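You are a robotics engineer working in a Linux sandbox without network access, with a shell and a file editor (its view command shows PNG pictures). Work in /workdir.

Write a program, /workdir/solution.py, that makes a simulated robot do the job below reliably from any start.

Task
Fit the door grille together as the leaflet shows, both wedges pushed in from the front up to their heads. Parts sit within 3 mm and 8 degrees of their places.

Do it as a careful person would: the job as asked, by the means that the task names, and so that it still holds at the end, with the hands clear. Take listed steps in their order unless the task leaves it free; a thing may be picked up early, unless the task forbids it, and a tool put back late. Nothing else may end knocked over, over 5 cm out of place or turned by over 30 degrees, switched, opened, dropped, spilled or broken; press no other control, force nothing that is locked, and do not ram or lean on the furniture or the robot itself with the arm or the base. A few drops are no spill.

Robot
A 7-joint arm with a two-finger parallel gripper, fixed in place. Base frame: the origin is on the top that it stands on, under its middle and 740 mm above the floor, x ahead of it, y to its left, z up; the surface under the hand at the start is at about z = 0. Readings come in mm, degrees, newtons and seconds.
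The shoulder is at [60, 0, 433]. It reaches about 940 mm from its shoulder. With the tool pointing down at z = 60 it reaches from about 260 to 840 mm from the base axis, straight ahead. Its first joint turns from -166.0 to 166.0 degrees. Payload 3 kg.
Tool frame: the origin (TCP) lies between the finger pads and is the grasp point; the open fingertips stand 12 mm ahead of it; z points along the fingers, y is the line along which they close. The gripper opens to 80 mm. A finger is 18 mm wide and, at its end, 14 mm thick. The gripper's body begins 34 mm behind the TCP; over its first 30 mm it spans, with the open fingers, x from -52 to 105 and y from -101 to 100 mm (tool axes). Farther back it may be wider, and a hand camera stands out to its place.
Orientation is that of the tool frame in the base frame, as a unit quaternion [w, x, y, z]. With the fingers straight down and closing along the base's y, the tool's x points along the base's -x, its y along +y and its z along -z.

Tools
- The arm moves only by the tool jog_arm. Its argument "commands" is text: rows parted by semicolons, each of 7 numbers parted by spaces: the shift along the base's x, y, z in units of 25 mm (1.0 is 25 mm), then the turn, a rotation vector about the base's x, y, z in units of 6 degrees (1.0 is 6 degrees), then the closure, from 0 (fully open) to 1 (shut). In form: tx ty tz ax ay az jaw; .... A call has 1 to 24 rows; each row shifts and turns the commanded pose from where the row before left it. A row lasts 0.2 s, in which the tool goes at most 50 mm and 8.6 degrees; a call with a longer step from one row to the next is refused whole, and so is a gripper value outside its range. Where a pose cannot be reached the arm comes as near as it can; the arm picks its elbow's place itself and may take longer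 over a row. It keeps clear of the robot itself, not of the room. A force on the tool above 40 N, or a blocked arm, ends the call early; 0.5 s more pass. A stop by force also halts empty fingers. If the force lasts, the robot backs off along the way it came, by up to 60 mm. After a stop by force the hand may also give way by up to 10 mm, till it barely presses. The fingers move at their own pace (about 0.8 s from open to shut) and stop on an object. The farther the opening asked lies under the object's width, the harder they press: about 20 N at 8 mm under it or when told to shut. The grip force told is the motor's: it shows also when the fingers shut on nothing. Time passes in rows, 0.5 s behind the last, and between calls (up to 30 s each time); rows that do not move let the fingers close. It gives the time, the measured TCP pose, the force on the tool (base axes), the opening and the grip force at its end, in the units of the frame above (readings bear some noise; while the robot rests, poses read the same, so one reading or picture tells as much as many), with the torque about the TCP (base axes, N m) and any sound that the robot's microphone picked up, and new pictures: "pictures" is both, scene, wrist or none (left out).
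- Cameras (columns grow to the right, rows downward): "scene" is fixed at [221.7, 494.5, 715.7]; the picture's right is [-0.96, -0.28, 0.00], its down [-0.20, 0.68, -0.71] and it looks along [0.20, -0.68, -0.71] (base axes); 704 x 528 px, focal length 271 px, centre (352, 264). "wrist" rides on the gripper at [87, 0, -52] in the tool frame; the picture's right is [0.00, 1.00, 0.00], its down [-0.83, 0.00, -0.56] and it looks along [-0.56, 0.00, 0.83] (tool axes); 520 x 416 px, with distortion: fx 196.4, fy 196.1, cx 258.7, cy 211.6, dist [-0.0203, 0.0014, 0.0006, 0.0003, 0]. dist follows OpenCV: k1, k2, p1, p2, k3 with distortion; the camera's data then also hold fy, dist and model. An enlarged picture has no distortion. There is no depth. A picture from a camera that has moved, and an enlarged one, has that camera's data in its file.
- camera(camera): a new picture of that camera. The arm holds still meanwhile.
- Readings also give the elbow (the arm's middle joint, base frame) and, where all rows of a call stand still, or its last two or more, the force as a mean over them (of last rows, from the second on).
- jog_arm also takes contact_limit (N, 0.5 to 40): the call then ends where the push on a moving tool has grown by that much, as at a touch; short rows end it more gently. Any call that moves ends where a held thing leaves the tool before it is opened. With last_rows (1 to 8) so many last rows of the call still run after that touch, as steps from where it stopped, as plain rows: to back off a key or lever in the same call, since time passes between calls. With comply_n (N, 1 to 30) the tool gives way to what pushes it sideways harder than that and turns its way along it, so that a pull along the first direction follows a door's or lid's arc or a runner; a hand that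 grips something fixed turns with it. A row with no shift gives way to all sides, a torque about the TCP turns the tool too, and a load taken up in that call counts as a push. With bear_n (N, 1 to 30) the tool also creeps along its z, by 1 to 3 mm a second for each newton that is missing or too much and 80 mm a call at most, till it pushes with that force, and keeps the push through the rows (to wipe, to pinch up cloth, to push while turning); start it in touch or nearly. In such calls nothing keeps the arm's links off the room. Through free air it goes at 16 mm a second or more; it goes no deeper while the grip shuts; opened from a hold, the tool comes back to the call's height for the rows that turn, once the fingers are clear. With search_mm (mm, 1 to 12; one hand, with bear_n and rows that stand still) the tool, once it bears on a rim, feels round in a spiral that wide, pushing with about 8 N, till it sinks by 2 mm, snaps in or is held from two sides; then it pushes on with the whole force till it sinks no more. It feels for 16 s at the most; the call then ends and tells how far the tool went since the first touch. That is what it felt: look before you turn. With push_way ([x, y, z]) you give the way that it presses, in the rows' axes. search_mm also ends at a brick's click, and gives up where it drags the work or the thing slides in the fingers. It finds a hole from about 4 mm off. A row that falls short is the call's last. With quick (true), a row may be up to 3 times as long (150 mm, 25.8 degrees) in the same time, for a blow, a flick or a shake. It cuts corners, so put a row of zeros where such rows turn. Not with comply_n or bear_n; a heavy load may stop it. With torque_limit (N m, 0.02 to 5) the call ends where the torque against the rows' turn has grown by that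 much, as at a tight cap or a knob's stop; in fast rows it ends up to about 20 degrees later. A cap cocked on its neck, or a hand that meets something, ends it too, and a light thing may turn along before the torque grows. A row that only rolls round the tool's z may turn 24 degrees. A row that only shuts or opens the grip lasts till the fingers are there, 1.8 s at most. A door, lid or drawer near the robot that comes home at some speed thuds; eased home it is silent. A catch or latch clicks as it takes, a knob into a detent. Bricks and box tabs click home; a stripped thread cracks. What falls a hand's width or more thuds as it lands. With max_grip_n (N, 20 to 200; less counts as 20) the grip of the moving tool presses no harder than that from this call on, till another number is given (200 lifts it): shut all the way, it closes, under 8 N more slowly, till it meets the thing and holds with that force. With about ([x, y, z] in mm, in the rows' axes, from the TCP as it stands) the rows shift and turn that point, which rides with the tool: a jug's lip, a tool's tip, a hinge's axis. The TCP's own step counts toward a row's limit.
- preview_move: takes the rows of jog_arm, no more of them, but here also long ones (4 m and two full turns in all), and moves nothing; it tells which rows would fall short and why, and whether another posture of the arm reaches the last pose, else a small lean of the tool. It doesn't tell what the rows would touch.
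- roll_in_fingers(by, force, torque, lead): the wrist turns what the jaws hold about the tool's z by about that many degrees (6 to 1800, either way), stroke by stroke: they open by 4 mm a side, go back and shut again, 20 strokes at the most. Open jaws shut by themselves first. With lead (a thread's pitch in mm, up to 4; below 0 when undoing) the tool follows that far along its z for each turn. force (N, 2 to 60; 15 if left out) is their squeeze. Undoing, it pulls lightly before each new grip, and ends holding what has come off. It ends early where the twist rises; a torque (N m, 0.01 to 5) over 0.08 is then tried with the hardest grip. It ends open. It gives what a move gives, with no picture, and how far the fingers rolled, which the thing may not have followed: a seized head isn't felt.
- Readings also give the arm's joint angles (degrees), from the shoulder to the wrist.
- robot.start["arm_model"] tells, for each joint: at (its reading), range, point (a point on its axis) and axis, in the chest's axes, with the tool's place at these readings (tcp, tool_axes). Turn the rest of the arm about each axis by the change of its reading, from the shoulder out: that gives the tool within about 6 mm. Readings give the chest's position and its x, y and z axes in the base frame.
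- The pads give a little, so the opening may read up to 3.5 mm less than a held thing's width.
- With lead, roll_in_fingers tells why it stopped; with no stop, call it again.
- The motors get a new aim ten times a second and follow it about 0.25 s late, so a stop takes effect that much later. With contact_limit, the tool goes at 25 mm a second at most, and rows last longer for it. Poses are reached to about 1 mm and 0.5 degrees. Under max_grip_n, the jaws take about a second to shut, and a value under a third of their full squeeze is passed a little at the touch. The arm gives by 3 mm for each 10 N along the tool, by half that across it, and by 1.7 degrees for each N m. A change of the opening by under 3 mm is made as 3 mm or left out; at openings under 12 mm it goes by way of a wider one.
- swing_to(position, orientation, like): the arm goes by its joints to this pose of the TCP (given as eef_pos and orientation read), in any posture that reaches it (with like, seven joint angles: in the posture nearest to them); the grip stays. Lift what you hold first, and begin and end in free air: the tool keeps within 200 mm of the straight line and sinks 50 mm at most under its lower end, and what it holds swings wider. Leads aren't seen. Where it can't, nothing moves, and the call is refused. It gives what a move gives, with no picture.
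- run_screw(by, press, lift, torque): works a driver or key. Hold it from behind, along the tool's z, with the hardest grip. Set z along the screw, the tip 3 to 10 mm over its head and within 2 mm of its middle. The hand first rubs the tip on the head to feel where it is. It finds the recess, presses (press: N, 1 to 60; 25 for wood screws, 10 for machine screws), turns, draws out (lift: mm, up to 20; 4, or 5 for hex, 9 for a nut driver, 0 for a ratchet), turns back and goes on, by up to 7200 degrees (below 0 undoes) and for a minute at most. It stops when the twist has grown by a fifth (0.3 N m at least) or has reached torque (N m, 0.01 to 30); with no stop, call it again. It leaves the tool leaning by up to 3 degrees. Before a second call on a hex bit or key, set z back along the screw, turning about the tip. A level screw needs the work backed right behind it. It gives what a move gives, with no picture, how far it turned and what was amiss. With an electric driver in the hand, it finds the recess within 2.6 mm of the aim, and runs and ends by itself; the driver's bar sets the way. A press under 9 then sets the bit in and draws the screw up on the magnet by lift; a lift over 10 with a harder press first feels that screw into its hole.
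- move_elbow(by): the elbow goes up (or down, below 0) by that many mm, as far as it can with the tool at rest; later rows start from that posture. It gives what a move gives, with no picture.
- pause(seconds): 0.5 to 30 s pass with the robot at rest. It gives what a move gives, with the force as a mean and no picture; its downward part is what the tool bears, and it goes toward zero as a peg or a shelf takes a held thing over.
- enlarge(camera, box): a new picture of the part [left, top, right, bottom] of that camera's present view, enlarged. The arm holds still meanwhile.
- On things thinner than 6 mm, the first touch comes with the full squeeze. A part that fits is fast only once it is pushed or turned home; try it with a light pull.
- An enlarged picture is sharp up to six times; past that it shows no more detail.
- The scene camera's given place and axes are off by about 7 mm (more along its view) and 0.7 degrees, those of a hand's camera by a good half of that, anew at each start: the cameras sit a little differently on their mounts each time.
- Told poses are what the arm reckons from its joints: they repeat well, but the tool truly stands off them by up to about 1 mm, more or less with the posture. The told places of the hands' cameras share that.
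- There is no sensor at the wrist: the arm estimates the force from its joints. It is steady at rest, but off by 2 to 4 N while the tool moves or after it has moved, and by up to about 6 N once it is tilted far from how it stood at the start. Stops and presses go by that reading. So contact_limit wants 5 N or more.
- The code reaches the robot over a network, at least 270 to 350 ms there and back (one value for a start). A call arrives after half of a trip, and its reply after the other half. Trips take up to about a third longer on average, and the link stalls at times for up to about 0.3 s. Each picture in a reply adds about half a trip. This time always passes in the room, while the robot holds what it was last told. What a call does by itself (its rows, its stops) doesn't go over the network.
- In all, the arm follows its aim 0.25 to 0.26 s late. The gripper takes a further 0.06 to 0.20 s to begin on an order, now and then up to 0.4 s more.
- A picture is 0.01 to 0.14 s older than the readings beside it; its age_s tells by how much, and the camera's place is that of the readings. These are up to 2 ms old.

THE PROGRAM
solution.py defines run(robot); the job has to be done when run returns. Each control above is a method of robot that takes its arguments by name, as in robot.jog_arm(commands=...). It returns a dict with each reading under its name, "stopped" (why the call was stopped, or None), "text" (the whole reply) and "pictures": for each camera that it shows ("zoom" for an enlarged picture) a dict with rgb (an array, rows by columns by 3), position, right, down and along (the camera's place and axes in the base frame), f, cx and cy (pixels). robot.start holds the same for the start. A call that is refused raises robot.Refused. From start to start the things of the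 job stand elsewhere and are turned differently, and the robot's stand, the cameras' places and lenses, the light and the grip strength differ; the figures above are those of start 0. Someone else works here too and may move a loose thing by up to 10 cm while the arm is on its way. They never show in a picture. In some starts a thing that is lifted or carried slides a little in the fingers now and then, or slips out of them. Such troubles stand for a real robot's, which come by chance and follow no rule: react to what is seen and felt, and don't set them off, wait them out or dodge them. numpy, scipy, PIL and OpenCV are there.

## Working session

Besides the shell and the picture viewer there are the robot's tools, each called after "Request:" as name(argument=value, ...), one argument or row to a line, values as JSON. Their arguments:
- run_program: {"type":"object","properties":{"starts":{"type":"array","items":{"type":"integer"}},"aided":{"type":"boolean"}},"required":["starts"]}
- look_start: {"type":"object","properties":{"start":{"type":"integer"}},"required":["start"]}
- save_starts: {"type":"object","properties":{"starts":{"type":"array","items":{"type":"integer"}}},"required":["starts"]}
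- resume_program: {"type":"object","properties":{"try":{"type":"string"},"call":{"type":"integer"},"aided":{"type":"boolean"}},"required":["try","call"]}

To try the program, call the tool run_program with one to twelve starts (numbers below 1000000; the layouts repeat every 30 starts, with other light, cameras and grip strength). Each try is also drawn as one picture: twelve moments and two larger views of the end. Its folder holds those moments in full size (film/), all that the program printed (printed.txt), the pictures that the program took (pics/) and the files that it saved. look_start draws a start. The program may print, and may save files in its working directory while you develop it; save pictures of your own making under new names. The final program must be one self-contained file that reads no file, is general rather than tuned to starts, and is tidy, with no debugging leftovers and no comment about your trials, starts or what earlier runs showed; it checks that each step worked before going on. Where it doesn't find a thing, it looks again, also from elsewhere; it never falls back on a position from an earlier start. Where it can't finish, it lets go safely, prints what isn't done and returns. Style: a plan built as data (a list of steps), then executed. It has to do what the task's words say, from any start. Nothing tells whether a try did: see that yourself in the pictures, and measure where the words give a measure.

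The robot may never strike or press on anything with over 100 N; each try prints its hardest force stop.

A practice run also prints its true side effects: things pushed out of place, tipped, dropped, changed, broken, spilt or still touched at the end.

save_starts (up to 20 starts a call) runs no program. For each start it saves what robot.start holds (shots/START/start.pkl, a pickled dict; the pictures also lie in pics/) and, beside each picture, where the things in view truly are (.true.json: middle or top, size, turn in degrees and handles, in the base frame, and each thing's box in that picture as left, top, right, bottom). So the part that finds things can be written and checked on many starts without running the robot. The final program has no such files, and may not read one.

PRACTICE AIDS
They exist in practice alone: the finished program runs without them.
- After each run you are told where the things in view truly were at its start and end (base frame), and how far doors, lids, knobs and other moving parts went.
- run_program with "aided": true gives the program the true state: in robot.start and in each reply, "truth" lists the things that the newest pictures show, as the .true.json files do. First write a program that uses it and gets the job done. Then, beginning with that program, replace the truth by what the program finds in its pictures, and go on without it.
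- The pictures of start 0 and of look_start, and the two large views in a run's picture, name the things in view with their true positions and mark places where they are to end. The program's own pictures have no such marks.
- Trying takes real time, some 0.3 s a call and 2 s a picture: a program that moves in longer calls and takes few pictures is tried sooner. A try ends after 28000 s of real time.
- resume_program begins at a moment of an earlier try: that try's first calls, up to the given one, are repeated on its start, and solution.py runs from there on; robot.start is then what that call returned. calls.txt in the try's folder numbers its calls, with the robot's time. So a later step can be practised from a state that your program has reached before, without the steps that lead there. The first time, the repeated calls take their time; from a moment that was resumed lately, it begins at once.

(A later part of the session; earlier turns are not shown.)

```bash
cd /workdir && cat src/h_bench.py
```

```text
# ---------------------------------------------------------------------------
# The bench: what stands where, and how to get about between it all
# ---------------------------------------------------------------------------

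PLAIN, CLEAR, SURE, LIKELY = 0.5, 0.4, 0.28, 0.18   # verdicts on a find
REACH = 880
CLIMBS = 30                                 # how many steps the search for a way into free air may try


def details(thing):
    """Groups of points that are worth a picture each: the whole of a short part, the ends of a long one."""
    size = np.ptp(thing.shape.bounds, axis=0)
    cube = np.array(list(product((-1, 1), repeat=3)))
    if size.max() < 100:
        return [apply(thing.pose, thing.shape.middle + cube * (size / 2 + 14))]
    end = (size == size.max()) * (size / 2 - 12)
    return [apply(thing.pose, thing.shape.middle + sign * end + cube * 30) for sign in (1, -1)]


def awkwardness(places):
    """What it costs to work at places that lie close to the robot or far from it."""
    return ((np.linalg.norm(places, axis=-1) - 540) / 160) ** 4


class Bench:
    def __init__(self, arm):
        self.arm = arm
        self.things = [Thing("stand", STAND, np.eye(4))]
        self.loose = []                     # those of the things that are parts still to be fitted
        self.examined = Counter()           # how many closer looks in a row have found a loose part where it is
        self.verdicts = {}                  # and how well the last of them bore it out
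        self.bearings = cycle((90, 60, 120, 20, 160))   # from which those looks are taken
        self.phantoms = []                  # sightings that a closer look did not bear out
        self.hunches = []                   # parts as they would stand after slipping back, or into their seats
        self.held = None                    # the part in the fingers, in the tool frame
        self.base = np.eye(4)               # the table under the frame, with -y to the front
        self.body = Thing("body", BODY, np.eye(4))
        self.planes = [(0, 0, 1, -280)]     # until the bench is known, the hand stays high
        self.cells = np.mgrid[-REACH:REACH + 1:10, -REACH:REACH + 1:10, 0:1].T[0].astype(float)
        self.votes = np.zeros(self.cells.shape[:2])     # pictures that show bare table in a cell, less those that don't
        self.bare = self.votes > 0

    def named(self, name):
        return [thing for thing in self.things if thing.name == name]

    def without(self, *left_out):
        return [thing for thing in self.things if thing not in left_out]

    def add_loose(self, part):
        self.things.append(part)
        self.loose.append(part)

    def forget(self, thing):
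        self.things, self.loose = self.without(thing), [part for part in self.loose if part is not thing]

    def room(self, things=None):
        clouds = [thing.cloud for thing in (self.things if things is None else things)]
        return Room(self.arm.chain, np.concatenate(clouds), self.planes)

    def wary_room(self):
        return self.room([*self.things, self.body])

    # -- getting about --

    def steps_from(self, pose):
        """Poses a short step away: first the usual ways up, then ways round an obstacle."""
        out = unit((pose[:3, 3] - self.arm.chain.points[0]) * (1, 1, 0))
        side, here = np.cross(Z, out), shift(*pose[:3, 3])
        yield from (shift(*45 * unit(way)) @ pose for way in (Z, -pose[:3, 2], Z + out, Z - out))
        yield from (shift(*30 * way) @ pose for way in both_ways(out, side))
        for axis in both_ways(out, side, Z):
            yield shift(z=25) @ here @ turn(axis, 10) @ inv(here) @ pose

    def climbs(self, room, wary, pose, joints=None):
        """Ways from a pose out into free air, each with the posture at its end."""
        arm = self.arm
        least = np.minimum(Room.LEAST, room.gaps(pose, arm.span, self.held) - 0.5)
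        most = 10 + room.toll([pose], arm.span, self.held, least, joints)
        ways, seen = [(0.0, [pose], arm.chain.solve(pose) if joints is None else joints)], set()
        for _ in range(CLIMBS):
            if not ways:
                return
            _, way, joints = ways.pop()
            if joints is not None and wary.swing_is_free(joints, joints, arm.span, self.held):
                yield way, joints
            for step in self.steps_from(way[-1]):
                key = tuple(np.round(twist(inv(pose) @ step) / (20, 20, 20, 8, 8, 8)))
                toll = math.inf if key in seen else room.toll([way[-1], step][joints is None:], arm.span, self.held,
                                                              least, joints)
                if toll < most and (after := arm.chain.solve(step, joints)) is not None:
                    seen.add(key)
                    tight = (30 - np.r_[wary.gaps(step, arm.span, self.held), wary.links_gap(after)]).clip(0).sum()
                    ways.append((toll / 4 + tight / 25 + abs(450 - step[2, 3]) / 40 + len(way) / 3
                                 + max(after[3] - 145, 0) / 15, [*way, step], after))
            ways.sort(key=lambda entry: -entry[0])

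    def detour(self, first, last):
        """A posture half way between two others, with the tool high over the front of the frame; None if none."""
        pose = self.arm.chain.forward((first + last) / 2)[0]
        pose[:3, 3] = apply(self.base, (0, -60, 450))
        return self.arm.chain.solve(pose, (first + last) / 2)

    def route(self, goal):
        """A way up, the postures to swing through and a way down to a goal; None if there is none."""
        arm, room = self.arm, self.room()
        if room.toll([goal], arm.span, self.held) == math.inf:
            return None
        if ((apart(arm.aim, goal) < (120, 20)).all()
                and room.toll([arm.aim, goal], arm.span, self.held, np.full(3, 8), arm.joints) < 3):
            return [goal], [], []
        wary, ups, downs = self.wary_room(), [], []
        for up, down in zip_longest(self.climbs(room, wary, arm.aim, arm.joints), self.climbs(room, wary, goal)):
            ups, downs = ups + [up] * bool(up), downs + [down] * bool(down)
            ends = [pair for pair in product(ups, downs) if pair[0] is up or pair[1] is down]
            routes = [(rise[1:], [first, last], sink[-2::-1]) for (rise, first), (sink, last) in ends]
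            routes.sort(key=lambda route: len(route[0]) + len(route[2]))
            routes += [(rise, [first, via, last], sink) for rise, (first, last), sink in routes[-1:]
                       if len(ups + downs) > 5 and (via := self.detour(first, last)) is not None]
            for route in routes:
                if all(wary.swing_is_free(*pair, arm.span, self.held) for pair in pairwise(route[1])):
                    return route
        return None

    def glide(self, poses):
        """Goes straight from pose to pose, feeling its way where room is scarce; tells whether it got there."""
        arm, room = self.arm, self.room()
        gaps = [room.gaps(pose, arm.span, self.held).min()
                for a, b in pairwise([arm.aim, *poses]) for pose in between(a, b, 12)]
        return arm.line(*poses, **({"pace": 5, "contact_limit": 12} if min(gaps, default=40) < 6 else {}))

    def way_out(self):
        """The poses that lead from where the hand is into free air; None if it is hemmed in."""
        ways = self.climbs(self.room(), self.wary_room(), self.arm.aim, self.arm.joints)
        return next((way[1:] for way, _ in ways), None)

    def back_out(self):
        """Feels a little way back along the fingers and upward."""
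        self.arm.line(shift(z=15) @ self.arm.aim @ shift(z=-20), pace=4, contact_limit=10)

    def travel(self, goal):
        """Goes to a pose; tells whether there was a way. The route is made anew if the arm's posture drifts off it."""
        arm = self.arm
        for _ in range(8):
            route = self.route(goal)
            if route is None:
                if self.way_out() is not None:
                    break
                self.back_out()
                continue
            up, postures, down = route
            went = self.glide(up)
            if went and postures:
                if not self.wary_room().swing_is_free(arm.joints, postures[1], arm.span, self.held, 4):
                    continue
                went = all(arm.swing(joints) for joints in postures[1:]) and self.glide(down)
            if not went:
                raise Blocked()
            return True
        return False

    def get_clear(self):
        for _ in range(4):
            if (way := self.way_out()) is not None:
                self.glide(way)
                return
            self.back_out()

    # -- looking --

    def look_at(self, points, bearing=90.0, slant=25.0, distance=420.0, screens=None):
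        """A picture of some points, as nearly as can be along a bearing (90: from the front) and a slant.

        It is taken past some things that may screen them, by default the tall ones."""
        screens = screens or self.named("stand") + self.named("leaflet")
        arm, middle = self.arm, (points.min(0) + points.max(0)) / 2
        sight = apply(turn(Z, yaw_of(self.base) + bearing) @ turn(Y, -slant), -Z)
        poses = [arm.facing(middle, distance + more, yaw_of(self.base) + yaw, tilt)
                 for yaw in range(0, 360, 45) for tilt in (-6, 9, 22, 34, 48, 62) for more in (0, 90)]
        room, costs = self.wary_room(), []
        for pose in poses:
            arm.lens.told = pose @ arm.camera
            blocked = arm.lens.hidden(points[::1 + len(points) // 40] + Z, screens)
            costs.append(angle(arm.lens.told[:3, 2], sight) + 0.3 * angle(pose[:3, 2], -Z) + 60 * blocked.mean()
                         + np.linalg.norm(arm.lens.told[:3, 3] - middle) / 12)
        for k in np.argsort(costs)[:60]:
            if room.toll([poses[k]], arm.span, self.held) < 1 and self.travel(poses[k]):
                break
        return arm.view(points)

    def close_up(self, part, bearing, slant):
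        view = self.look_at(part.corners, bearing, slant, 270, self.without(part))
        view.scenery = list(self.things)
        return view

    def pictures(self, thing):
        """Pictures of a thing from where the hand is."""
        views = [self.arm.view(points) for points in details(thing)]
        for view in views:
            view.scenery = [*self.things, thing]
        return views

    def note_bare_table(self, view):
        """Keeps track of where the table top is bare: all in one piece, round the frame and before the robot."""
        at = view.index(self.cells)
        self.votes += view.unexplained(self.things)[at] * np.sign(view.paints[TABLE][at] - 0.4)
        frame = self.base[:3, 3]
        off_frame = np.linalg.norm(self.cells - frame, axis=2)
        bare = ((self.votes > 0) & (np.linalg.norm(self.cells, axis=2) < REACH) & (self.cells @ unit(frame) > 60)
                & (off_frame < 560))
        for plane in self.planes[1:]:
            bare &= self.cells @ plane[:3] + plane[3] > 0
        pieces = ndimage.label(ndimage.binary_opening(bare, iterations=1))[0]
        near = pieces[off_frame < 250]
        self.bare = np.isin(pieces, near[near > 0])

    def on_table(self, points):
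        """Which points lie over the table top, as far as its extent is known."""
        sides = ConvexHull(self.cells[self.bare, :2]).equations if self.bare.any() else np.zeros((1, 3))
        return (points[..., :2] @ sides[:, :2].T + sides[:, 2]).max(-1) < 10

    def places(self, centre, radius, step):
        """Points of the table top around a centre."""
        places = grid(centre * (1, 1, 0), radius, step)
        return places[self.on_table(places)]

    def shelves(self, places):
        """The points above these places that lie on level tops of things."""
        for thing in self.things:
            for piece in thing.shape.pieces:
                corners = apply(thing.pose, piece.corners)
                top = corners[corners[:, 2] > corners[:, 2].max() - 0.8]
                if len(top) == 4 and np.ptp(top, axis=0).max() > 60:
                    sides = ConvexHull(top[:, :2]).equations
                    yield places[(places[:, :2] @ sides[:, :2].T + sides[:, 2]).max(1) < 0] + Z * top[0, 2]

    def spots(self, part, rest):
        """Places on free table for a resting part, well apart from each other and each with a cost, best first."""
        covered = cKDTree(np.r_[self.cells[~self.bare, :2], self.room(self.without(part)).cloud[:, :2]])
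        places = self.places(self.base[:3, 3], 500, 20)
        places = places[awkwardness(places) < 2.5]
        far = np.linalg.norm(places - part.middle, axis=1) / 400 + awkwardness(places)
        footprint, spots = apply(rest.pose, part.shape.cloud[::5]), []
        for yaw in range(0, 360, 15):
            turned = turn(Z, yaw_of(self.base) + yaw)
            clear = covered.query((places[:, None] + apply(turned, footprint))[..., :2])[0].min(1, initial=60)
            costs = np.where(clear > 10, (60 - clear) / 15 + far, np.inf)
            while costs.min() < np.inf:
                place = places[costs.argmin()]
                spots.append((costs.min(), shift(*place) @ turned))
                costs[np.linalg.norm(places - place, axis=1) < 65] = np.inf
        return sorted(spots, key=lambda spot: spot[0])

    def free_run(self, part, way, most):
        """How far a part can slide one way before it meets something."""
        skin = part.shape.skin[::1 + len(part.shape.skin) // 200]
        lengths = np.arange(6, most + 9, 6)
        points = apply(part.pose, skin[:, 0] - 2 * skin[:, 1]) + lengths[:, None, None] * way
        blocked = np.zeros(len(lengths), bool)
        for thing in self.without(part):
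            local = apply(inv(thing.pose), points)
            near = ((local > thing.shape.bounds[0]) & (local < thing.shape.bounds[1])).all(2)
            blocked[np.nonzero(near)[0][thing.shape.contains(local[near])]] = True
        return lengths[blocked].min(initial=most + 6) - 6

    def sightings(self, kind, views, centre, radius, count, fallen):
        """Things of a kind that these pictures may show, each with its score. Fallen ones may lie on or lean on others."""
        rough = []

        def consider(thing, weight, reach):
            showing = [view for view in views if support(view, thing, self.things)[2] > 0.3]
            if showing and not any(overlaps(thing, other) for other in self.things + self.phantoms):
                weight *= exposure(thing, showing, self.things) if fallen else 1
                rough.append((weight * settle(thing, showing, self.things, reach), weight, thing, showing))

        for hunch in self.hunches:
            if hunch.name == kind.name and np.linalg.norm((hunch.middle - centre)[:2]) < radius:
                consider(replace(hunch), 1, 4)
        for rest in (*kind.rests, *((*kind.fallen, *kind.leaning) if fallen else ())):
            if fallen and sum(entry[0] > PLAIN for entry in rough) >= count and rest in kind.leaning:
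                break
            places = self.places(centre, radius, rest.step)
            if fallen and not rest.height and rest not in kind.leaning:
                places = np.concatenate([places, *self.shelves(places)])
            for k, (paint, place) in enumerate(proposals(views, self.things, rest, places, yaw_of(self.base))):
                if k >= (2 * count + 3 if sum(entry[0] > SURE for entry in rough) >= count else 16 if fallen else 24):
                    break
                consider(rest.thing(kind.name, place), min(paint, 1) ** 0.5, 1.6 * rest.step)
        rough.sort(key=lambda entry: -entry[0])
        for score, weight, thing, showing in rough[:count + 2]:
            if score > 0.05:
                score = settle(thing, showing, self.things, 1.5, hops_on_table(thing))
                if fallen and showing[1:]:
                    score = loosen(thing, showing, self.things, score)
                    score = tell_apart(thing, showing, self.things, score, kind.lookalikes)
                if thing.corners[:, 2].min() > -5:
                    yield weight * score, thing

    def find(self, wanted, views, centre, radius, least, fallen=False):
        """Adds to the things the best sightings of the kinds listed, one for each entry; returns them."""
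        sightings = [(score, kind, thing) for kind in dict.fromkeys(wanted)
                     for score, thing in self.sightings(kind, views, centre, radius, wanted.count(kind), fallen)]
        wanted, found = list(wanted), []
        for score, kind, thing in sorted(sightings, key=lambda sighting: -sighting[0]):
            share = 0.2 if thing.pose[2, 2] > 0.95 else 0.07        # upright parts reach into their holders
            if score > least and kind in wanted and not any(
                    overlaps(thing, other, share) or overlaps(other, thing) for other in self.things):
                wanted.remove(kind)
                self.things.append(thing)
                found.append(thing)
                self.loose += [thing] * (kind.name in KINDS)
        return found

    def missing(self, wanted):
        """Those of the kinds listed for which no loose part is known."""
        return list((Counter(wanted) - Counter(KINDS[part.name] for part in self.loose)).elements())

    def find_parts(self, wanted, views, centre, radius, fallen):
        """Finds missing parts, the long ones before those that could be taken for a piece of them.

        Returns those that need a closer look."""
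        doubtful = []
        for long, least in product((True, False), (SURE, (SURE + LIKELY) / 2, LIKELY)[::1 + fallen]):
            kinds = [kind for kind in self.missing(wanted) if kind.long == long]
            found = self.find(kinds, views, centre, radius, least, fallen)
            doubtful += found if fallen or least < SURE else []
        return doubtful

    def confirm(self, part):
        """Fits a loose part to new pictures; tells whether it is there. If in doubt, it is examined.

        Closer looks are trusted where these pictures don't show the part, or where two of them agree."""
        trial, looks = replace(part), self.examined[part]
        score = settle(trial, self.pictures(part), self.without(part), 4, hops_on_table(part))
        if score > (LIKELY if looks else CLEAR):
            part.pose = trial.pose
        elif looks < (2 if score else 1):
            self.examine(part)
            return False
        return True

    def examine(self, part):
        """Measures a loose part anew from two sides, however it lies, or forgets it if it isn't there."""
        bearing = next(self.bearings)
        views = [self.close_up(part, bearing + aside, 35) for aside in (-45, 45)]
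        self.forget(part)
        self.hunches.append(part)
        finds = self.find([KINDS[part.name]], views, part.middle, 35, LIKELY, True)
        self.hunches.pop()
        for found in finds:
            self.examined[found] = 1 + self.examined[part] * (np.linalg.norm(found.middle - part.middle) < 3)
            others = self.without(found)
            self.verdicts[found] = (verdict(found, views, others) or 0.0) * exposure(found, views, others)
        if not finds:
            self.phantoms.append(part)

    def search(self, wanted, patches, bearings, views, fallen):
        """Adds pictures of some patches of the table to the views, and finds missing parts on those patches."""
        for bearing, patch in product(bearings, patches):
            views.append(self.look_at(patch, bearing, 28))
            self.note_bare_table(views[-1])
        corners = np.concatenate(patches)
        centre, radius = corners.mean(0), np.linalg.norm(corners - corners.mean(0), axis=1).max()
        doubtful = self.find_parts(wanted, views, centre, radius, fallen)
        if not fallen:
            self.find(HOLDERS, views, centre, radius, 0.08)
        for part in doubtful:
            self.examine(part)

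    def restock(self, wanted, near):
        """Looks from ever new sides for missing parts: around a point first, then all over the table.

        A find that is not plain is kept in mind, and counts only when more looks have shown nothing better."""
        around = [apply(shift(*near[:2]) @ turn(Z, yaw_of(self.base)), rect(330, 330, 0))]
        views, known, maybes, self.phantoms = [], list(self.loose), [], []
        for patches, bearings, least in ((around, (50, 130), 0.45), (around, (230, 310), 0.45),
                                         (self.patches(), (45,), CLEAR), (self.patches(), (135,), SURE),
                                         (around, (0, 180), SURE), (self.patches(), (270,), 0)):
            if not self.missing(wanted):
                break
            self.search(wanted, patches, bearings, views, True)
            for part in [part for part in self.loose if part not in known]:
                self.forget(part)
                self.phantoms.append(part)
                maybes.append(part)
            for part in sorted(maybes, key=self.verdicts.get, reverse=True):
                if self.verdicts[part] > least and KINDS[part.name] in self.missing(wanted):
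                    maybes.remove(part)
                    known.append(part)
                    self.add_loose(part)
        self.phantoms = []

    # -- getting to know the bench --

    def find_frame(self, aside):
        arm = self.arm
        shoulder = arm.chain.points[0] * (1, 1, 0)
        above = shift(*shoulder) @ turn(Z, yaw_of(np.c_[arm.pose[:3, 3] - shoulder])) @ shift(380, 0, 520)
        for yaw, tilt in ((0, 15), (50, 5), (-50, 5), (0, -15)):
            self.travel(above @ turn(Z, yaw + aside) @ turn(Y, tilt) @ DOWN)
            picture = arm.view()
            for colour in commonest_colours(picture, grid(arm.pose[:3, 3] * (0.7, 0.7, 0), 350, 12)):
                arm.mount.table_colour = colour
                for frame in self.find([GRILLE_FRAME], [copy(picture)], np.zeros(3), REACH - 150, 0.22):
                    beside = [np.linspace((-170, y, 0), (170, y, 0), 40) for y in both_ways(46, 56)]
                    arm.mount.table_colour = commonest_colours(picture, apply(frame.pose, np.concatenate(beside)))[0]
                    return frame, picture
        raise Setback("the frame of the grille is not to be seen")

    def calibrate(self, frame, views, pad_views):
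        """Measures the frame and the wrist camera's mount together, from pictures of several sides.

        The finger tips then tell where the camera sits, and the frame how it is turned."""
        mount, rough, trials = self.arm.mount, frame.pose, []
        for x, y in product((0, 9, -9), repeat=2):
            frame.pose, mount.pose = shift(*rough[:2, 3]) @ turn(Z, yaw_of(rough)) @ shift(x, y), np.eye(4)
            frame.slack, mount.slack = (10, 10, 0, 0, 0, 3), (0.5, 0.5, 0.5, 0.05, 0.05, 0.05)
            fit([frame], views, mounts=[mount], reaches=np.repeat((14, 12, 10, 8, 6, 4), 2), spacing=8)
            frame.slack, mount.slack = (10, 10, 0, 0, 0, 3), (4, 4, 4, 0.5, 0.5, 0.5)
            fit([frame], views, mounts=[mount], reaches=(4, 3, 2, 2, 1.5, 1, 1, 0.7, 0.7))
            trials.append((min(support(view, frame, [])[0] for view in views), frame.pose, mount.pose))
        score, frame.pose, mount.pose = max(trials, key=lambda trial: trial[0])
        if score < 0.3:
            raise Setback("the frame could not be measured")
        mount.pivot, mount.slack = inv(self.arm.camera @ mount.pose), (1, 1, 1, 0, 0, 0)
        fit([Thing("pads", PADS, np.eye(4))], pad_views, mounts=[mount], reaches=(2.5, 2, 1.5, 1, 0.7, 0.5, 0.5))
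        mount.slack = (0, 0, 0, 0.3, 0.3, 0.3)
        fit([frame], views, mounts=[mount], reaches=(3, 2, 1.5, 1.5, 1, 1, 1))
        self.base = frame.pose

    def find_front(self, frame):
        """Finds the leaflet, which stands behind the grille, and turns the frame's axes to suit."""
        views = []
        for bearing in (0, 180, 90, 270):
            views.append(self.look_at(grid(self.base[:3, 3], 480, 60), bearing, 10, 520))
            for leaflet in self.find([LEAFLET_STAND], views, self.base[:3, 3], 450, 0.22):
                if (leaflet.middle - frame.middle) @ self.base[:3, 1] < 0:
                    frame.pose, self.base = frame.pose @ turn(Z, 180), self.base @ turn(Z, 180)
                views.append(self.look_at(grid(leaflet.middle, 380, 60), 90, 30, 480))
                self.forget(leaflet)
                if not self.find([LEAFLET_STAND], views, leaflet.middle, 250, 0.22):
                    self.things.append(leaflet)
                back = self.base[:3, 1]
                self.planes = [(0, 0, 1, 0), np.r_[-back, (self.things[-1].corners @ back).max() + 20]]
                return views
        raise Setback("the leaflet is not to be seen")

    def patches(self):
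        """Squares that cover the table within reach, in rows along the grille."""
        local = apply(inv(self.base), self.cells[self.bare])
        square = np.floor(local[:, :2] / 280 + (0.5, 0.9)).astype(int)
        keys, counts = np.unique(square, axis=0, return_counts=True)
        keys = sorted(keys[counts > 90], key=lambda key: (key[1], key[0] * (-1) ** abs(key[1])))
        return [apply(self.base @ shift(*(key - (0, 0.4)) * 280), rect(330, 330, 0)) for key in keys]

    def sort_out(self, wanted):
        """Finds the pickets anew in pictures from the side, for from above their kinds look alike."""
        pickets = [part for part in self.loose if KINDS[part.name] in PICKETS]
        if not pickets:
            return
        around = np.concatenate([part.corners + way for part in pickets for way in both_ways(70 * self.base[:3, 0])])
        views = [self.look_at(around, bearing, 55, 300) for bearing in (55, 90, 125)]
        for part in pickets:
            self.forget(part)
            self.hunches += [replace(part, name=kind.name, shape=kind.shape) for kind in PICKETS]
        doubtful = self.find_parts(wanted, views, around.mean(0), np.ptp(around[:, :2], axis=0).max() / 2 + 40, False)
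        self.hunches = []
        for part in doubtful:
            self.examine(part)

    def explore(self, wanted, aside):
        """Finds everything on the bench. All looks at the frame are taken some degrees aside."""
        frame, overview = self.find_frame(aside)
        self.base = frame.pose
        views, pad_views = [], []
        for bearing, slant in ((0, 30), (90, 20), (180, 25), (270, 25)):
            views.append(self.look_at(frame.corners, bearing + aside, slant, 340))
            pad_views += self.arm.pad_views()
        self.calibrate(frame, views, pad_views)
        for view in (overview, *self.find_front(frame)):
            self.note_bare_table(view)
        self.search(wanted, self.patches(), (90,), views, False)
        self.sort_out(wanted)
```

```bash
cd /workdir && cat src/j_job.py
```

```text
# ---------------------------------------------------------------------------
# The job
# ---------------------------------------------------------------------------

TRIES = 8                                   # setbacks that a step may have
MOVES = 20                                  # moves that a step may take
NUDGES = ((0, 0), (0, 0), *both_ways(*np.array([(1.5, 0), (0, 1.5), (3, 0), (4.5, 0)])))   # along and across the view
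BEARING = 12                                # newtons with which a part is dragged
ARRIVED, SEATED = 5.0, 2.5                  # millimetres from its seat at which a part is let go, and is passed
MISSED = -3.3                               # a part that goes this far past its seat has met nothing
AS_TAKEN = (0.2, 0.1, 0.02, 0.1, 0.15, 0.1)     # slack of a part in the fingers: along the pads, across them and up
SLIDING, SWINGING = (0.4, 0.1, 1, 0.1, 0.2, 0.1), (0.7, 0.1, 1, 0.1, 1, 0.1)    # of a short part and of a long one
SLIDES = [shift(*way) for way in (*both_ways(3 * X, 3 * Z, 8 * Z), -15 * Z)]
SWINGS = [*SLIDES, *(turn(Y, degrees) for degrees in both_ways(8, 16, 26))]
SIDES = ((90, 55), (60, 45), (120, 45), (270, 35))  # bearings and slants from which the grille is looked over


class Job:
    def __init__(self, robot):
        self.arm = Arm(robot)
        self.bench = Bench(self.arm)
        self.fitted = {}                    # the part that each step has put in its seat
        self.barred = []                    # tool poses that have turned out to be of no use
        self.move = None                    # the move under way
        self.setbacks = Counter()           # how often each step has gone wrong

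    def to_do(self):
        return [step for step in PLAN if step not in self.fitted]

    def choose(self):
        """The next move. If there is none, the parts in question are measured anew."""
        steps = self.to_do()
        for odd in (False, True):
            if move := Planner(self.bench, steps, self.barred, odd).next_move():
                return move
        self.barred.clear()
        for part in [part for part in self.bench.loose if part.name == steps[0].kind.name]:
            self.bench.examine(part)
        raise Setback("there is no way to take it")

    # -- taking and leaving --

    @property
    def kind(self):
        return KINDS[self.move.part.name]

    @property
    def carried(self):
        """The part in the fingers, in the base frame."""
        return replace(self.bench.held, pose=self.arm.pose @ self.bench.held.pose)

    def approach(self, tool, start):
        """Goes to where the way to a tool pose starts; that pose is barred if the arm doesn't get there."""
        with suppress(Blocked):
            if self.bench.travel(start):
                return
        self.barred.append(tool)
        raise Setback("there is no free way")

    def grasp(self, part):
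        """Comes in along the fingers and closes them on a part. They may touch down a little early."""
        arm, grip, short = self.arm, self.move.grip, 0.0
        tool = part.pose @ grip.pose
        aim = tool @ arm.lag
        if not (arm.line(self.kind.backed(aim), aim @ shift(z=-18), pace=5, contact_limit=10)
                and arm.line(aim, pace=2, contact_limit=10)):
            short = max(1 - (inv(tool) @ arm.pose)[2, 3], 1)
            if short > 3.5:
                self.barred.append(tool)
                self.bench.examined.clear()
                arm.line(self.kind.backed(tool), pace=10)
                raise Setback("the fingers met something")
            arm.line(tool @ shift(z=-short))
        arm.jaws(0)
        if not (EMPTY if grip.landing else grip.width - 4) < arm.width < grip.width + grip.gape + 2.5:
            self.barred.append(tool)
            self.bench.examined.clear()
            self.let_go(grip.opening)
            raise Setback("the fingers did not close on it")
        self.bench.forget(part)
        self.bench.held = Thing(part.name, part.shape, shift(z=short) @ inv(grip.settled), AS_TAKEN,
                                grip.settled @ inv(tool) @ shift(*tool[:3, 3]) @ turn(Z, yaw_of(tool @ turn(Z, 90)) - 90))

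    def reach_for(self, move):
        """Brings the fingers before a part and makes sure of its place; returns the tool pose to go on to."""
        arm, part, self.move = self.arm, move.part, move
        arm.jaws(min(arm.opening, move.grip.opening))
        tool = part.pose @ move.grip.pose
        self.approach(tool, self.kind.backed(tool))
        arm.jaws(move.grip.opening)
        expected = part.pose
        if not self.bench.confirm(part) or (apart(part.pose, expected) > (5, 10)).any():
            raise Setback("it is no longer where it was")
        return part.pose @ move.grip.pose

    def drag(self, move):
        """Bears on a part with the shut finger tips and draws it along, then looks where it has got to."""
        arm, bench = self.arm, self.bench
        way = (move.goal - move.part.pose)[:3, 3]
        tool = self.reach_for(move)
        self.barred.append(tool)
        arm.line(tool @ shift(z=-12), pace=5, contact_limit=10)
        arm.line(shift(z=-6) @ tool, pace=1.5, contact_limit=6)
        arm.wipe(way, BEARING)
        arm.line(shift(z=15) @ arm.aim, pace=5)
        bench.forget(move.part)
        bench.add_loose(move.laid)
        bench.examine(move.laid)

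    def take(self, move):
        arm, part, tool = self.arm, move.part, self.reach_for(move)
        way_out = [shift(z=self.kind.rise) @ tool]
        if move.laid is None and half_in(part, move.goal):
            way_out = [move.goal @ shift(*self.kind.entries[-1]) @ move.grip.pose]
        if not arm.reaches(self.kind.backed(tool), tool, *way_out):
            self.barred.append(tool)
            raise Setback("the arm does not reach it that way")
        self.bench.hunches += [part, *(Thing(part.name, part.shape, move.goal @ shift(*share * self.kind.entries[-1]),
                                             (2, 2, 4, 1, 1, 3)) for share in (0, 0.4, 0.8) if not move.laid)]
        self.grasp(part)
        if not arm.line(*way_out, pace=5, contact_limit=20):
            self.barred.append(tool)
            arm.line(tool, pace=2, contact_limit=10)
            self.let_go(move.grip.opening)
            raise Setback("it did not come up")

    def let_go(self, opening, sweep=None):
        """Opens the fingers and draws them back. With a sweep, their tips first push the part over."""
        arm, self.bench.held = self.arm, None
        arm.jaws(min(max(opening, arm.width + 8), 80))
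        if sweep is not None:
            arm.line(shift(z=12) @ arm.aim, shift(*sweep + 12 * Z) @ arm.aim, pace=4, contact_limit=10)
        arm.line(self.kind.backed(arm.aim), pace=10)

    def sight(self, base=None):
        """Measures how the part sits in the fingers and, in the same pictures, the thing that takes it."""
        if self.arm.width < EMPTY:
            raise Slip()
        views, bases = self.bench.pictures(self.carried), [base] if base else []
        slack, hops = (SWINGING, SWINGS) if self.kind.long else (SLIDING, SLIDES)
        part, slid = self.carried, replace(self.carried, slack=slack)
        others = [thing for thing in self.bench.things if base is None or thing.name != base.name]
        if verdict(part, views, [*others, *bases]) is None:
            fit(bases, views, [*others, part], reaches=(2, 1.5, 1, 0.7, 0.5, 0.5))
            return
        fit([part, *bases], views, others)
        score = verdict(part, views, [*others, *bases]) or 0.0
        slid_score = settle(slid, views, [*others, *bases], 3, hops)
        if max(score, slid_score) < LIKELY:
            raise Setback("it does not sit in the fingers as it should")
        if slid_score > 1.15 * score + 0.03:
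            part = slid
        self.bench.held.pose = inv(self.arm.pose) @ part.pose

    def set_down(self, goal, part, blind):
        """Brings the part in the fingers to a pose on the bench, from which it settles as the part given."""
        arm, bench, above = self.arm, self.bench, shift(z=self.kind.rise)
        self.approach(goal @ self.move.grip.settled, above @ goal @ inv(bench.held.pose))
        if not blind:
            self.sight()
        tool = goal @ inv(bench.held.pose) @ arm.lag
        arm.line(above @ tool, shift(z=-2) @ tool, pace=2, contact_limit=8)
        fall = (part.middle - apply(goal, part.shape.middle)) * (1, 1, 0)
        self.let_go(self.move.grip.parting, 20 * unit(fall) if np.linalg.norm(fall) > 12 else None)
        bench.add_loose(part)
        if not bench.confirm(part):
            raise Setback("it did not stay where it was set down")

    def lay_down(self):
        """Lowers whatever is in the fingers onto free table, or else where it is, and lets go."""
        arm, bench = self.arm, self.bench
        hang = np.linalg.norm(bench.held.corners, axis=1).max()
        spots = bench.spots(self.carried, self.kind.fallen[0])
        with suppress(Setback):
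            any(bench.travel(place @ shift(z=hang + 20) @ DOWN) for _, place in spots[:24:3])
        arm.line(shift(z=15 - arm.aim[2, 3]) @ arm.aim, pace=3, contact_limit=8)
        self.let_go(arm.width + 14)

    def unload(self):
        """Frees the hand: puts the part back where it was taken, or else down on the table."""
        self.arm.wait()
        if self.arm.width < EMPTY:
            self.bench.held = None
        if self.bench.held and not self.move.grip.landing and not half_in(self.move.part, self.move.goal):
            with suppress(Setback):
                self.set_down(self.move.part.pose, self.move.part, False)
            self.arm.wait()
        if self.bench.held and self.arm.width >= EMPTY:
            self.lay_down()
        self.bench.held = None

    # -- fitting --

    def feel_for_middle(self, base, in_base):
        """Touches the posts with a rail from the front and from behind, and corrects the frame's place by that."""
        arm, aim, seat, touches = self.arm, self.arm.aim, base.pose @ in_base, []
        for way in both_ways(6 * seat[:3, 1]):
            arm.line(shift(*way) @ aim, pace=1.5, contact_limit=10)
            touches.append(twist(inv(seat) @ self.carried.pose))
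        base.pose = seat @ untwist(np.mean(touches, 0) * (0, 1, 0, 0, 0, 1)) @ inv(in_base)

    def press_home(self, kind, base, in_base):
        """Takes the part in the fingers down its way in, with new aims until it has reached its seat."""
        arm, lag, out = self.arm, np.eye(4), unit(kind.entries[-1])

        def go(*offsets, pace=2.0, force=kind.push):
            tools = [base.pose @ in_base @ shift(*offset) @ inv(self.bench.held.pose) @ lag for offset in offsets]
            return arm.line(*tools, pace=pace, contact_limit=force)

        def clears_shoulders():
            self.feel_for_middle(base, in_base)
            go(Z * (kind.shoulders + 4), Z * (kind.shoulders - 5), pace=1.5)
            self.sight()
            return angle(self.carried.pose[:3, 2], Z) < 1.5

        for offset in kind.entries:
            if not go(offset, pace=5):
                raise Setback("it met something on its way in")
            self.sight(base)
            lag = arm.lag
            go(offset)
        for along, across in NUDGES:
            sideways = unit(np.cross(out, self.bench.held.pose[:3, :3].T @ arm.camera[:3, 2]))
            aside = along * np.cross(sideways, out) + across * sideways
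            if not kind.shoulders:
                go(kind.entries[-1] + aside, aside - 4 * out)
            elif go(kind.entries[-1] + aside, Z * (kind.shoulders + 4) + aside) and clears_shoulders():
                go(Z * kind.drop)
            if arm.width < EMPTY:
                raise Slip()
            if MISSED < twist(inv(base.pose @ in_base @ shift(z=kind.drop)) @ self.carried.pose)[:3] @ out < ARRIVED:
                return
            if not go(kind.entries[-1], pace=5, force=20):
                return
            self.sight(base)
        raise Setback("it did not go into its seat")

    def insert(self, step):
        """Brings the part in the fingers to its seat. One that slips out on its way in may still have got there."""
        bench, goal = self.bench, self.move.goal
        base = replace(bench.named(step.onto.name)[0], slack=(1.5, 1.5, 0.03, 0.02, 0.02, 0.3), pivot=np.eye(4))
        in_base = inv(base.pose) @ goal
        self.approach(goal @ shift(z=step.kind.drop) @ self.move.grip.pose,
                      goal @ shift(*step.kind.entries[0]) @ inv(bench.held.pose))
        with suppress(Slip):
            self.press_home(step.kind, base, in_base)
        self.let_go(self.move.grip.parting)
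        self.fitted[step] = Thing(step.kind.name, step.kind.shape, goal)
        bench.things.append(self.fitted[step])
        correction = base.pose @ in_base @ inv(goal)
        borne = [part for other, part in self.fitted.items() if step.onto in (GRILLE_FRAME, other.onto)]
        for thing in (*bench.named(step.onto.name), *borne):
            thing.pose = correction @ thing.pose

    # -- checking --

    def look_over(self, step, views):
        """A fitted part as these pictures show it, in its seat or part way out; None if they don't show it."""
        part, out = self.fitted[step], unit(step.kind.entries[-1])
        slack = (*(0.2 + 2 * np.abs(out)), 0.05, 0.05, step.kind.spin)
        offsets = [*(shift(*k * out) for k in (0, 5, 10, 16, 24)), *step.kind.lookalikes]
        trials = [replace(part, pose=part.pose @ offset, slack=slack, pivot=inv(offset)) for offset in offsets]
        scores = [settle(trial, views, self.bench.without(part), 2) for trial in trials]
        best = np.argmax(np.multiply(scores, [1.3, 1, 1, 1, 1, *[1.15] * len(step.kind.lookalikes)]))
        return trials[best] if settle(trials[best], views, self.bench.without(part), 1.5) > SURE else None

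    def inspect(self, step, views):
        """Makes sure that a part is in its seat, looking from other sides where there is doubt.

        One that is not counts as loose again."""
        part, sightings = self.fitted[step], []
        askew = 6 if self.setbacks[step] < TRIES - 3 else 20
        for side in (None, *SIDES):
            seen = self.look_over(step, [self.bench.close_up(part, *side)] if side else views)
            if seen and apart(part.pose, seen.pose)[1] < askew and (
                    twist(inv(part.pose) @ seen.pose)[:3] @ unit(step.kind.entries[-1]) < SEATED):
                return
            sightings += [seen] if seen and side else []
            if len(sightings) > 1:
                break
        self.bench.forget(self.fitted.pop(step))
        if sightings:
            self.bench.add_loose(sightings[-1])
        raise Setback(f"the {step.what} is not in its seat")

    def review(self, kinds):
        """Looks over all fitted parts of some kinds."""
        steps = [step for step in self.fitted if step.kind in kinds]
        corners = np.concatenate([self.fitted[step].corners for step in steps])
        views = [self.bench.look_at(corners, *side, 260) for side in SIDES[1:3]]
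        for step in steps:
            self.inspect(step, views)

    # -- the steps --

    def explore(self):
        """Gets to know the bench, from other sides if it fails."""
        for aside in (0, 35, -35):
            self.bench = Bench(self.arm)
            try:
                self.bench.explore([step.kind for step in PLAN], aside)
                return
            except Setback as setback:
                print(f"looking round: {setback}")
        raise Setback("the bench could not be made out")

    def advance(self, step):
        """Makes one move towards a step's end, and checks it."""
        near, wanted = self.arm.pose[:3, 3] if self.move else self.bench.base[:3, 3], self.to_do()
        if self.bench.held:
            self.unload()
        self.bench.restock([later.kind for later in wanted], near)
        if self.bench.missing([step.kind]):
            self.setbacks[step] += TRIES // 2
            raise Setback("it is not to be found")
        move = self.choose()
        if not move.grip.width:
            self.drag(move)
        elif move.laid:
            self.take(move)
            self.set_down(move.goal, move.laid, bool(move.grip.landing))
        else:
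            self.take(move)
            self.insert(step)
            self.inspect(step, self.bench.pictures(self.fitted[step]))
            if step.review:
                self.review(step.review)

    def carry_out(self):
        """Works through the plan in its order; a part found out of its seat comes up again."""
        moves, setbacks = Counter(), self.setbacks
        while steps := self.to_do():
            step = steps[0]
            if moves[step] >= MOVES or setbacks[step] >= TRIES:
                raise Setback(f"the {step.what} could not be fitted")
            moves[step] += 1
            try:
                self.advance(step)
            except (Setback, self.arm.robot.Refused) as setback:
                print(f"{step.what}: {setback}")
                setbacks[step] += 1

    def withdraw(self):
        """Leaves the hand empty and in free air."""
        with suppress(Setback):
            if self.bench.held:
                self.unload()
        with suppress(Setback):
            self.bench.get_clear()

    def run(self):
        try:
            self.explore()
            self.carry_out()
        except (Setback, self.arm.robot.Refused) as reason:
            print(f"Stopped: {reason}")
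        self.withdraw()
        left = [step.what for step in self.to_do()]
        print(f"Not fitted: {', '.join(left)}." if left else "The grille is together.")


def run(robot):
    Job(robot).run()
```

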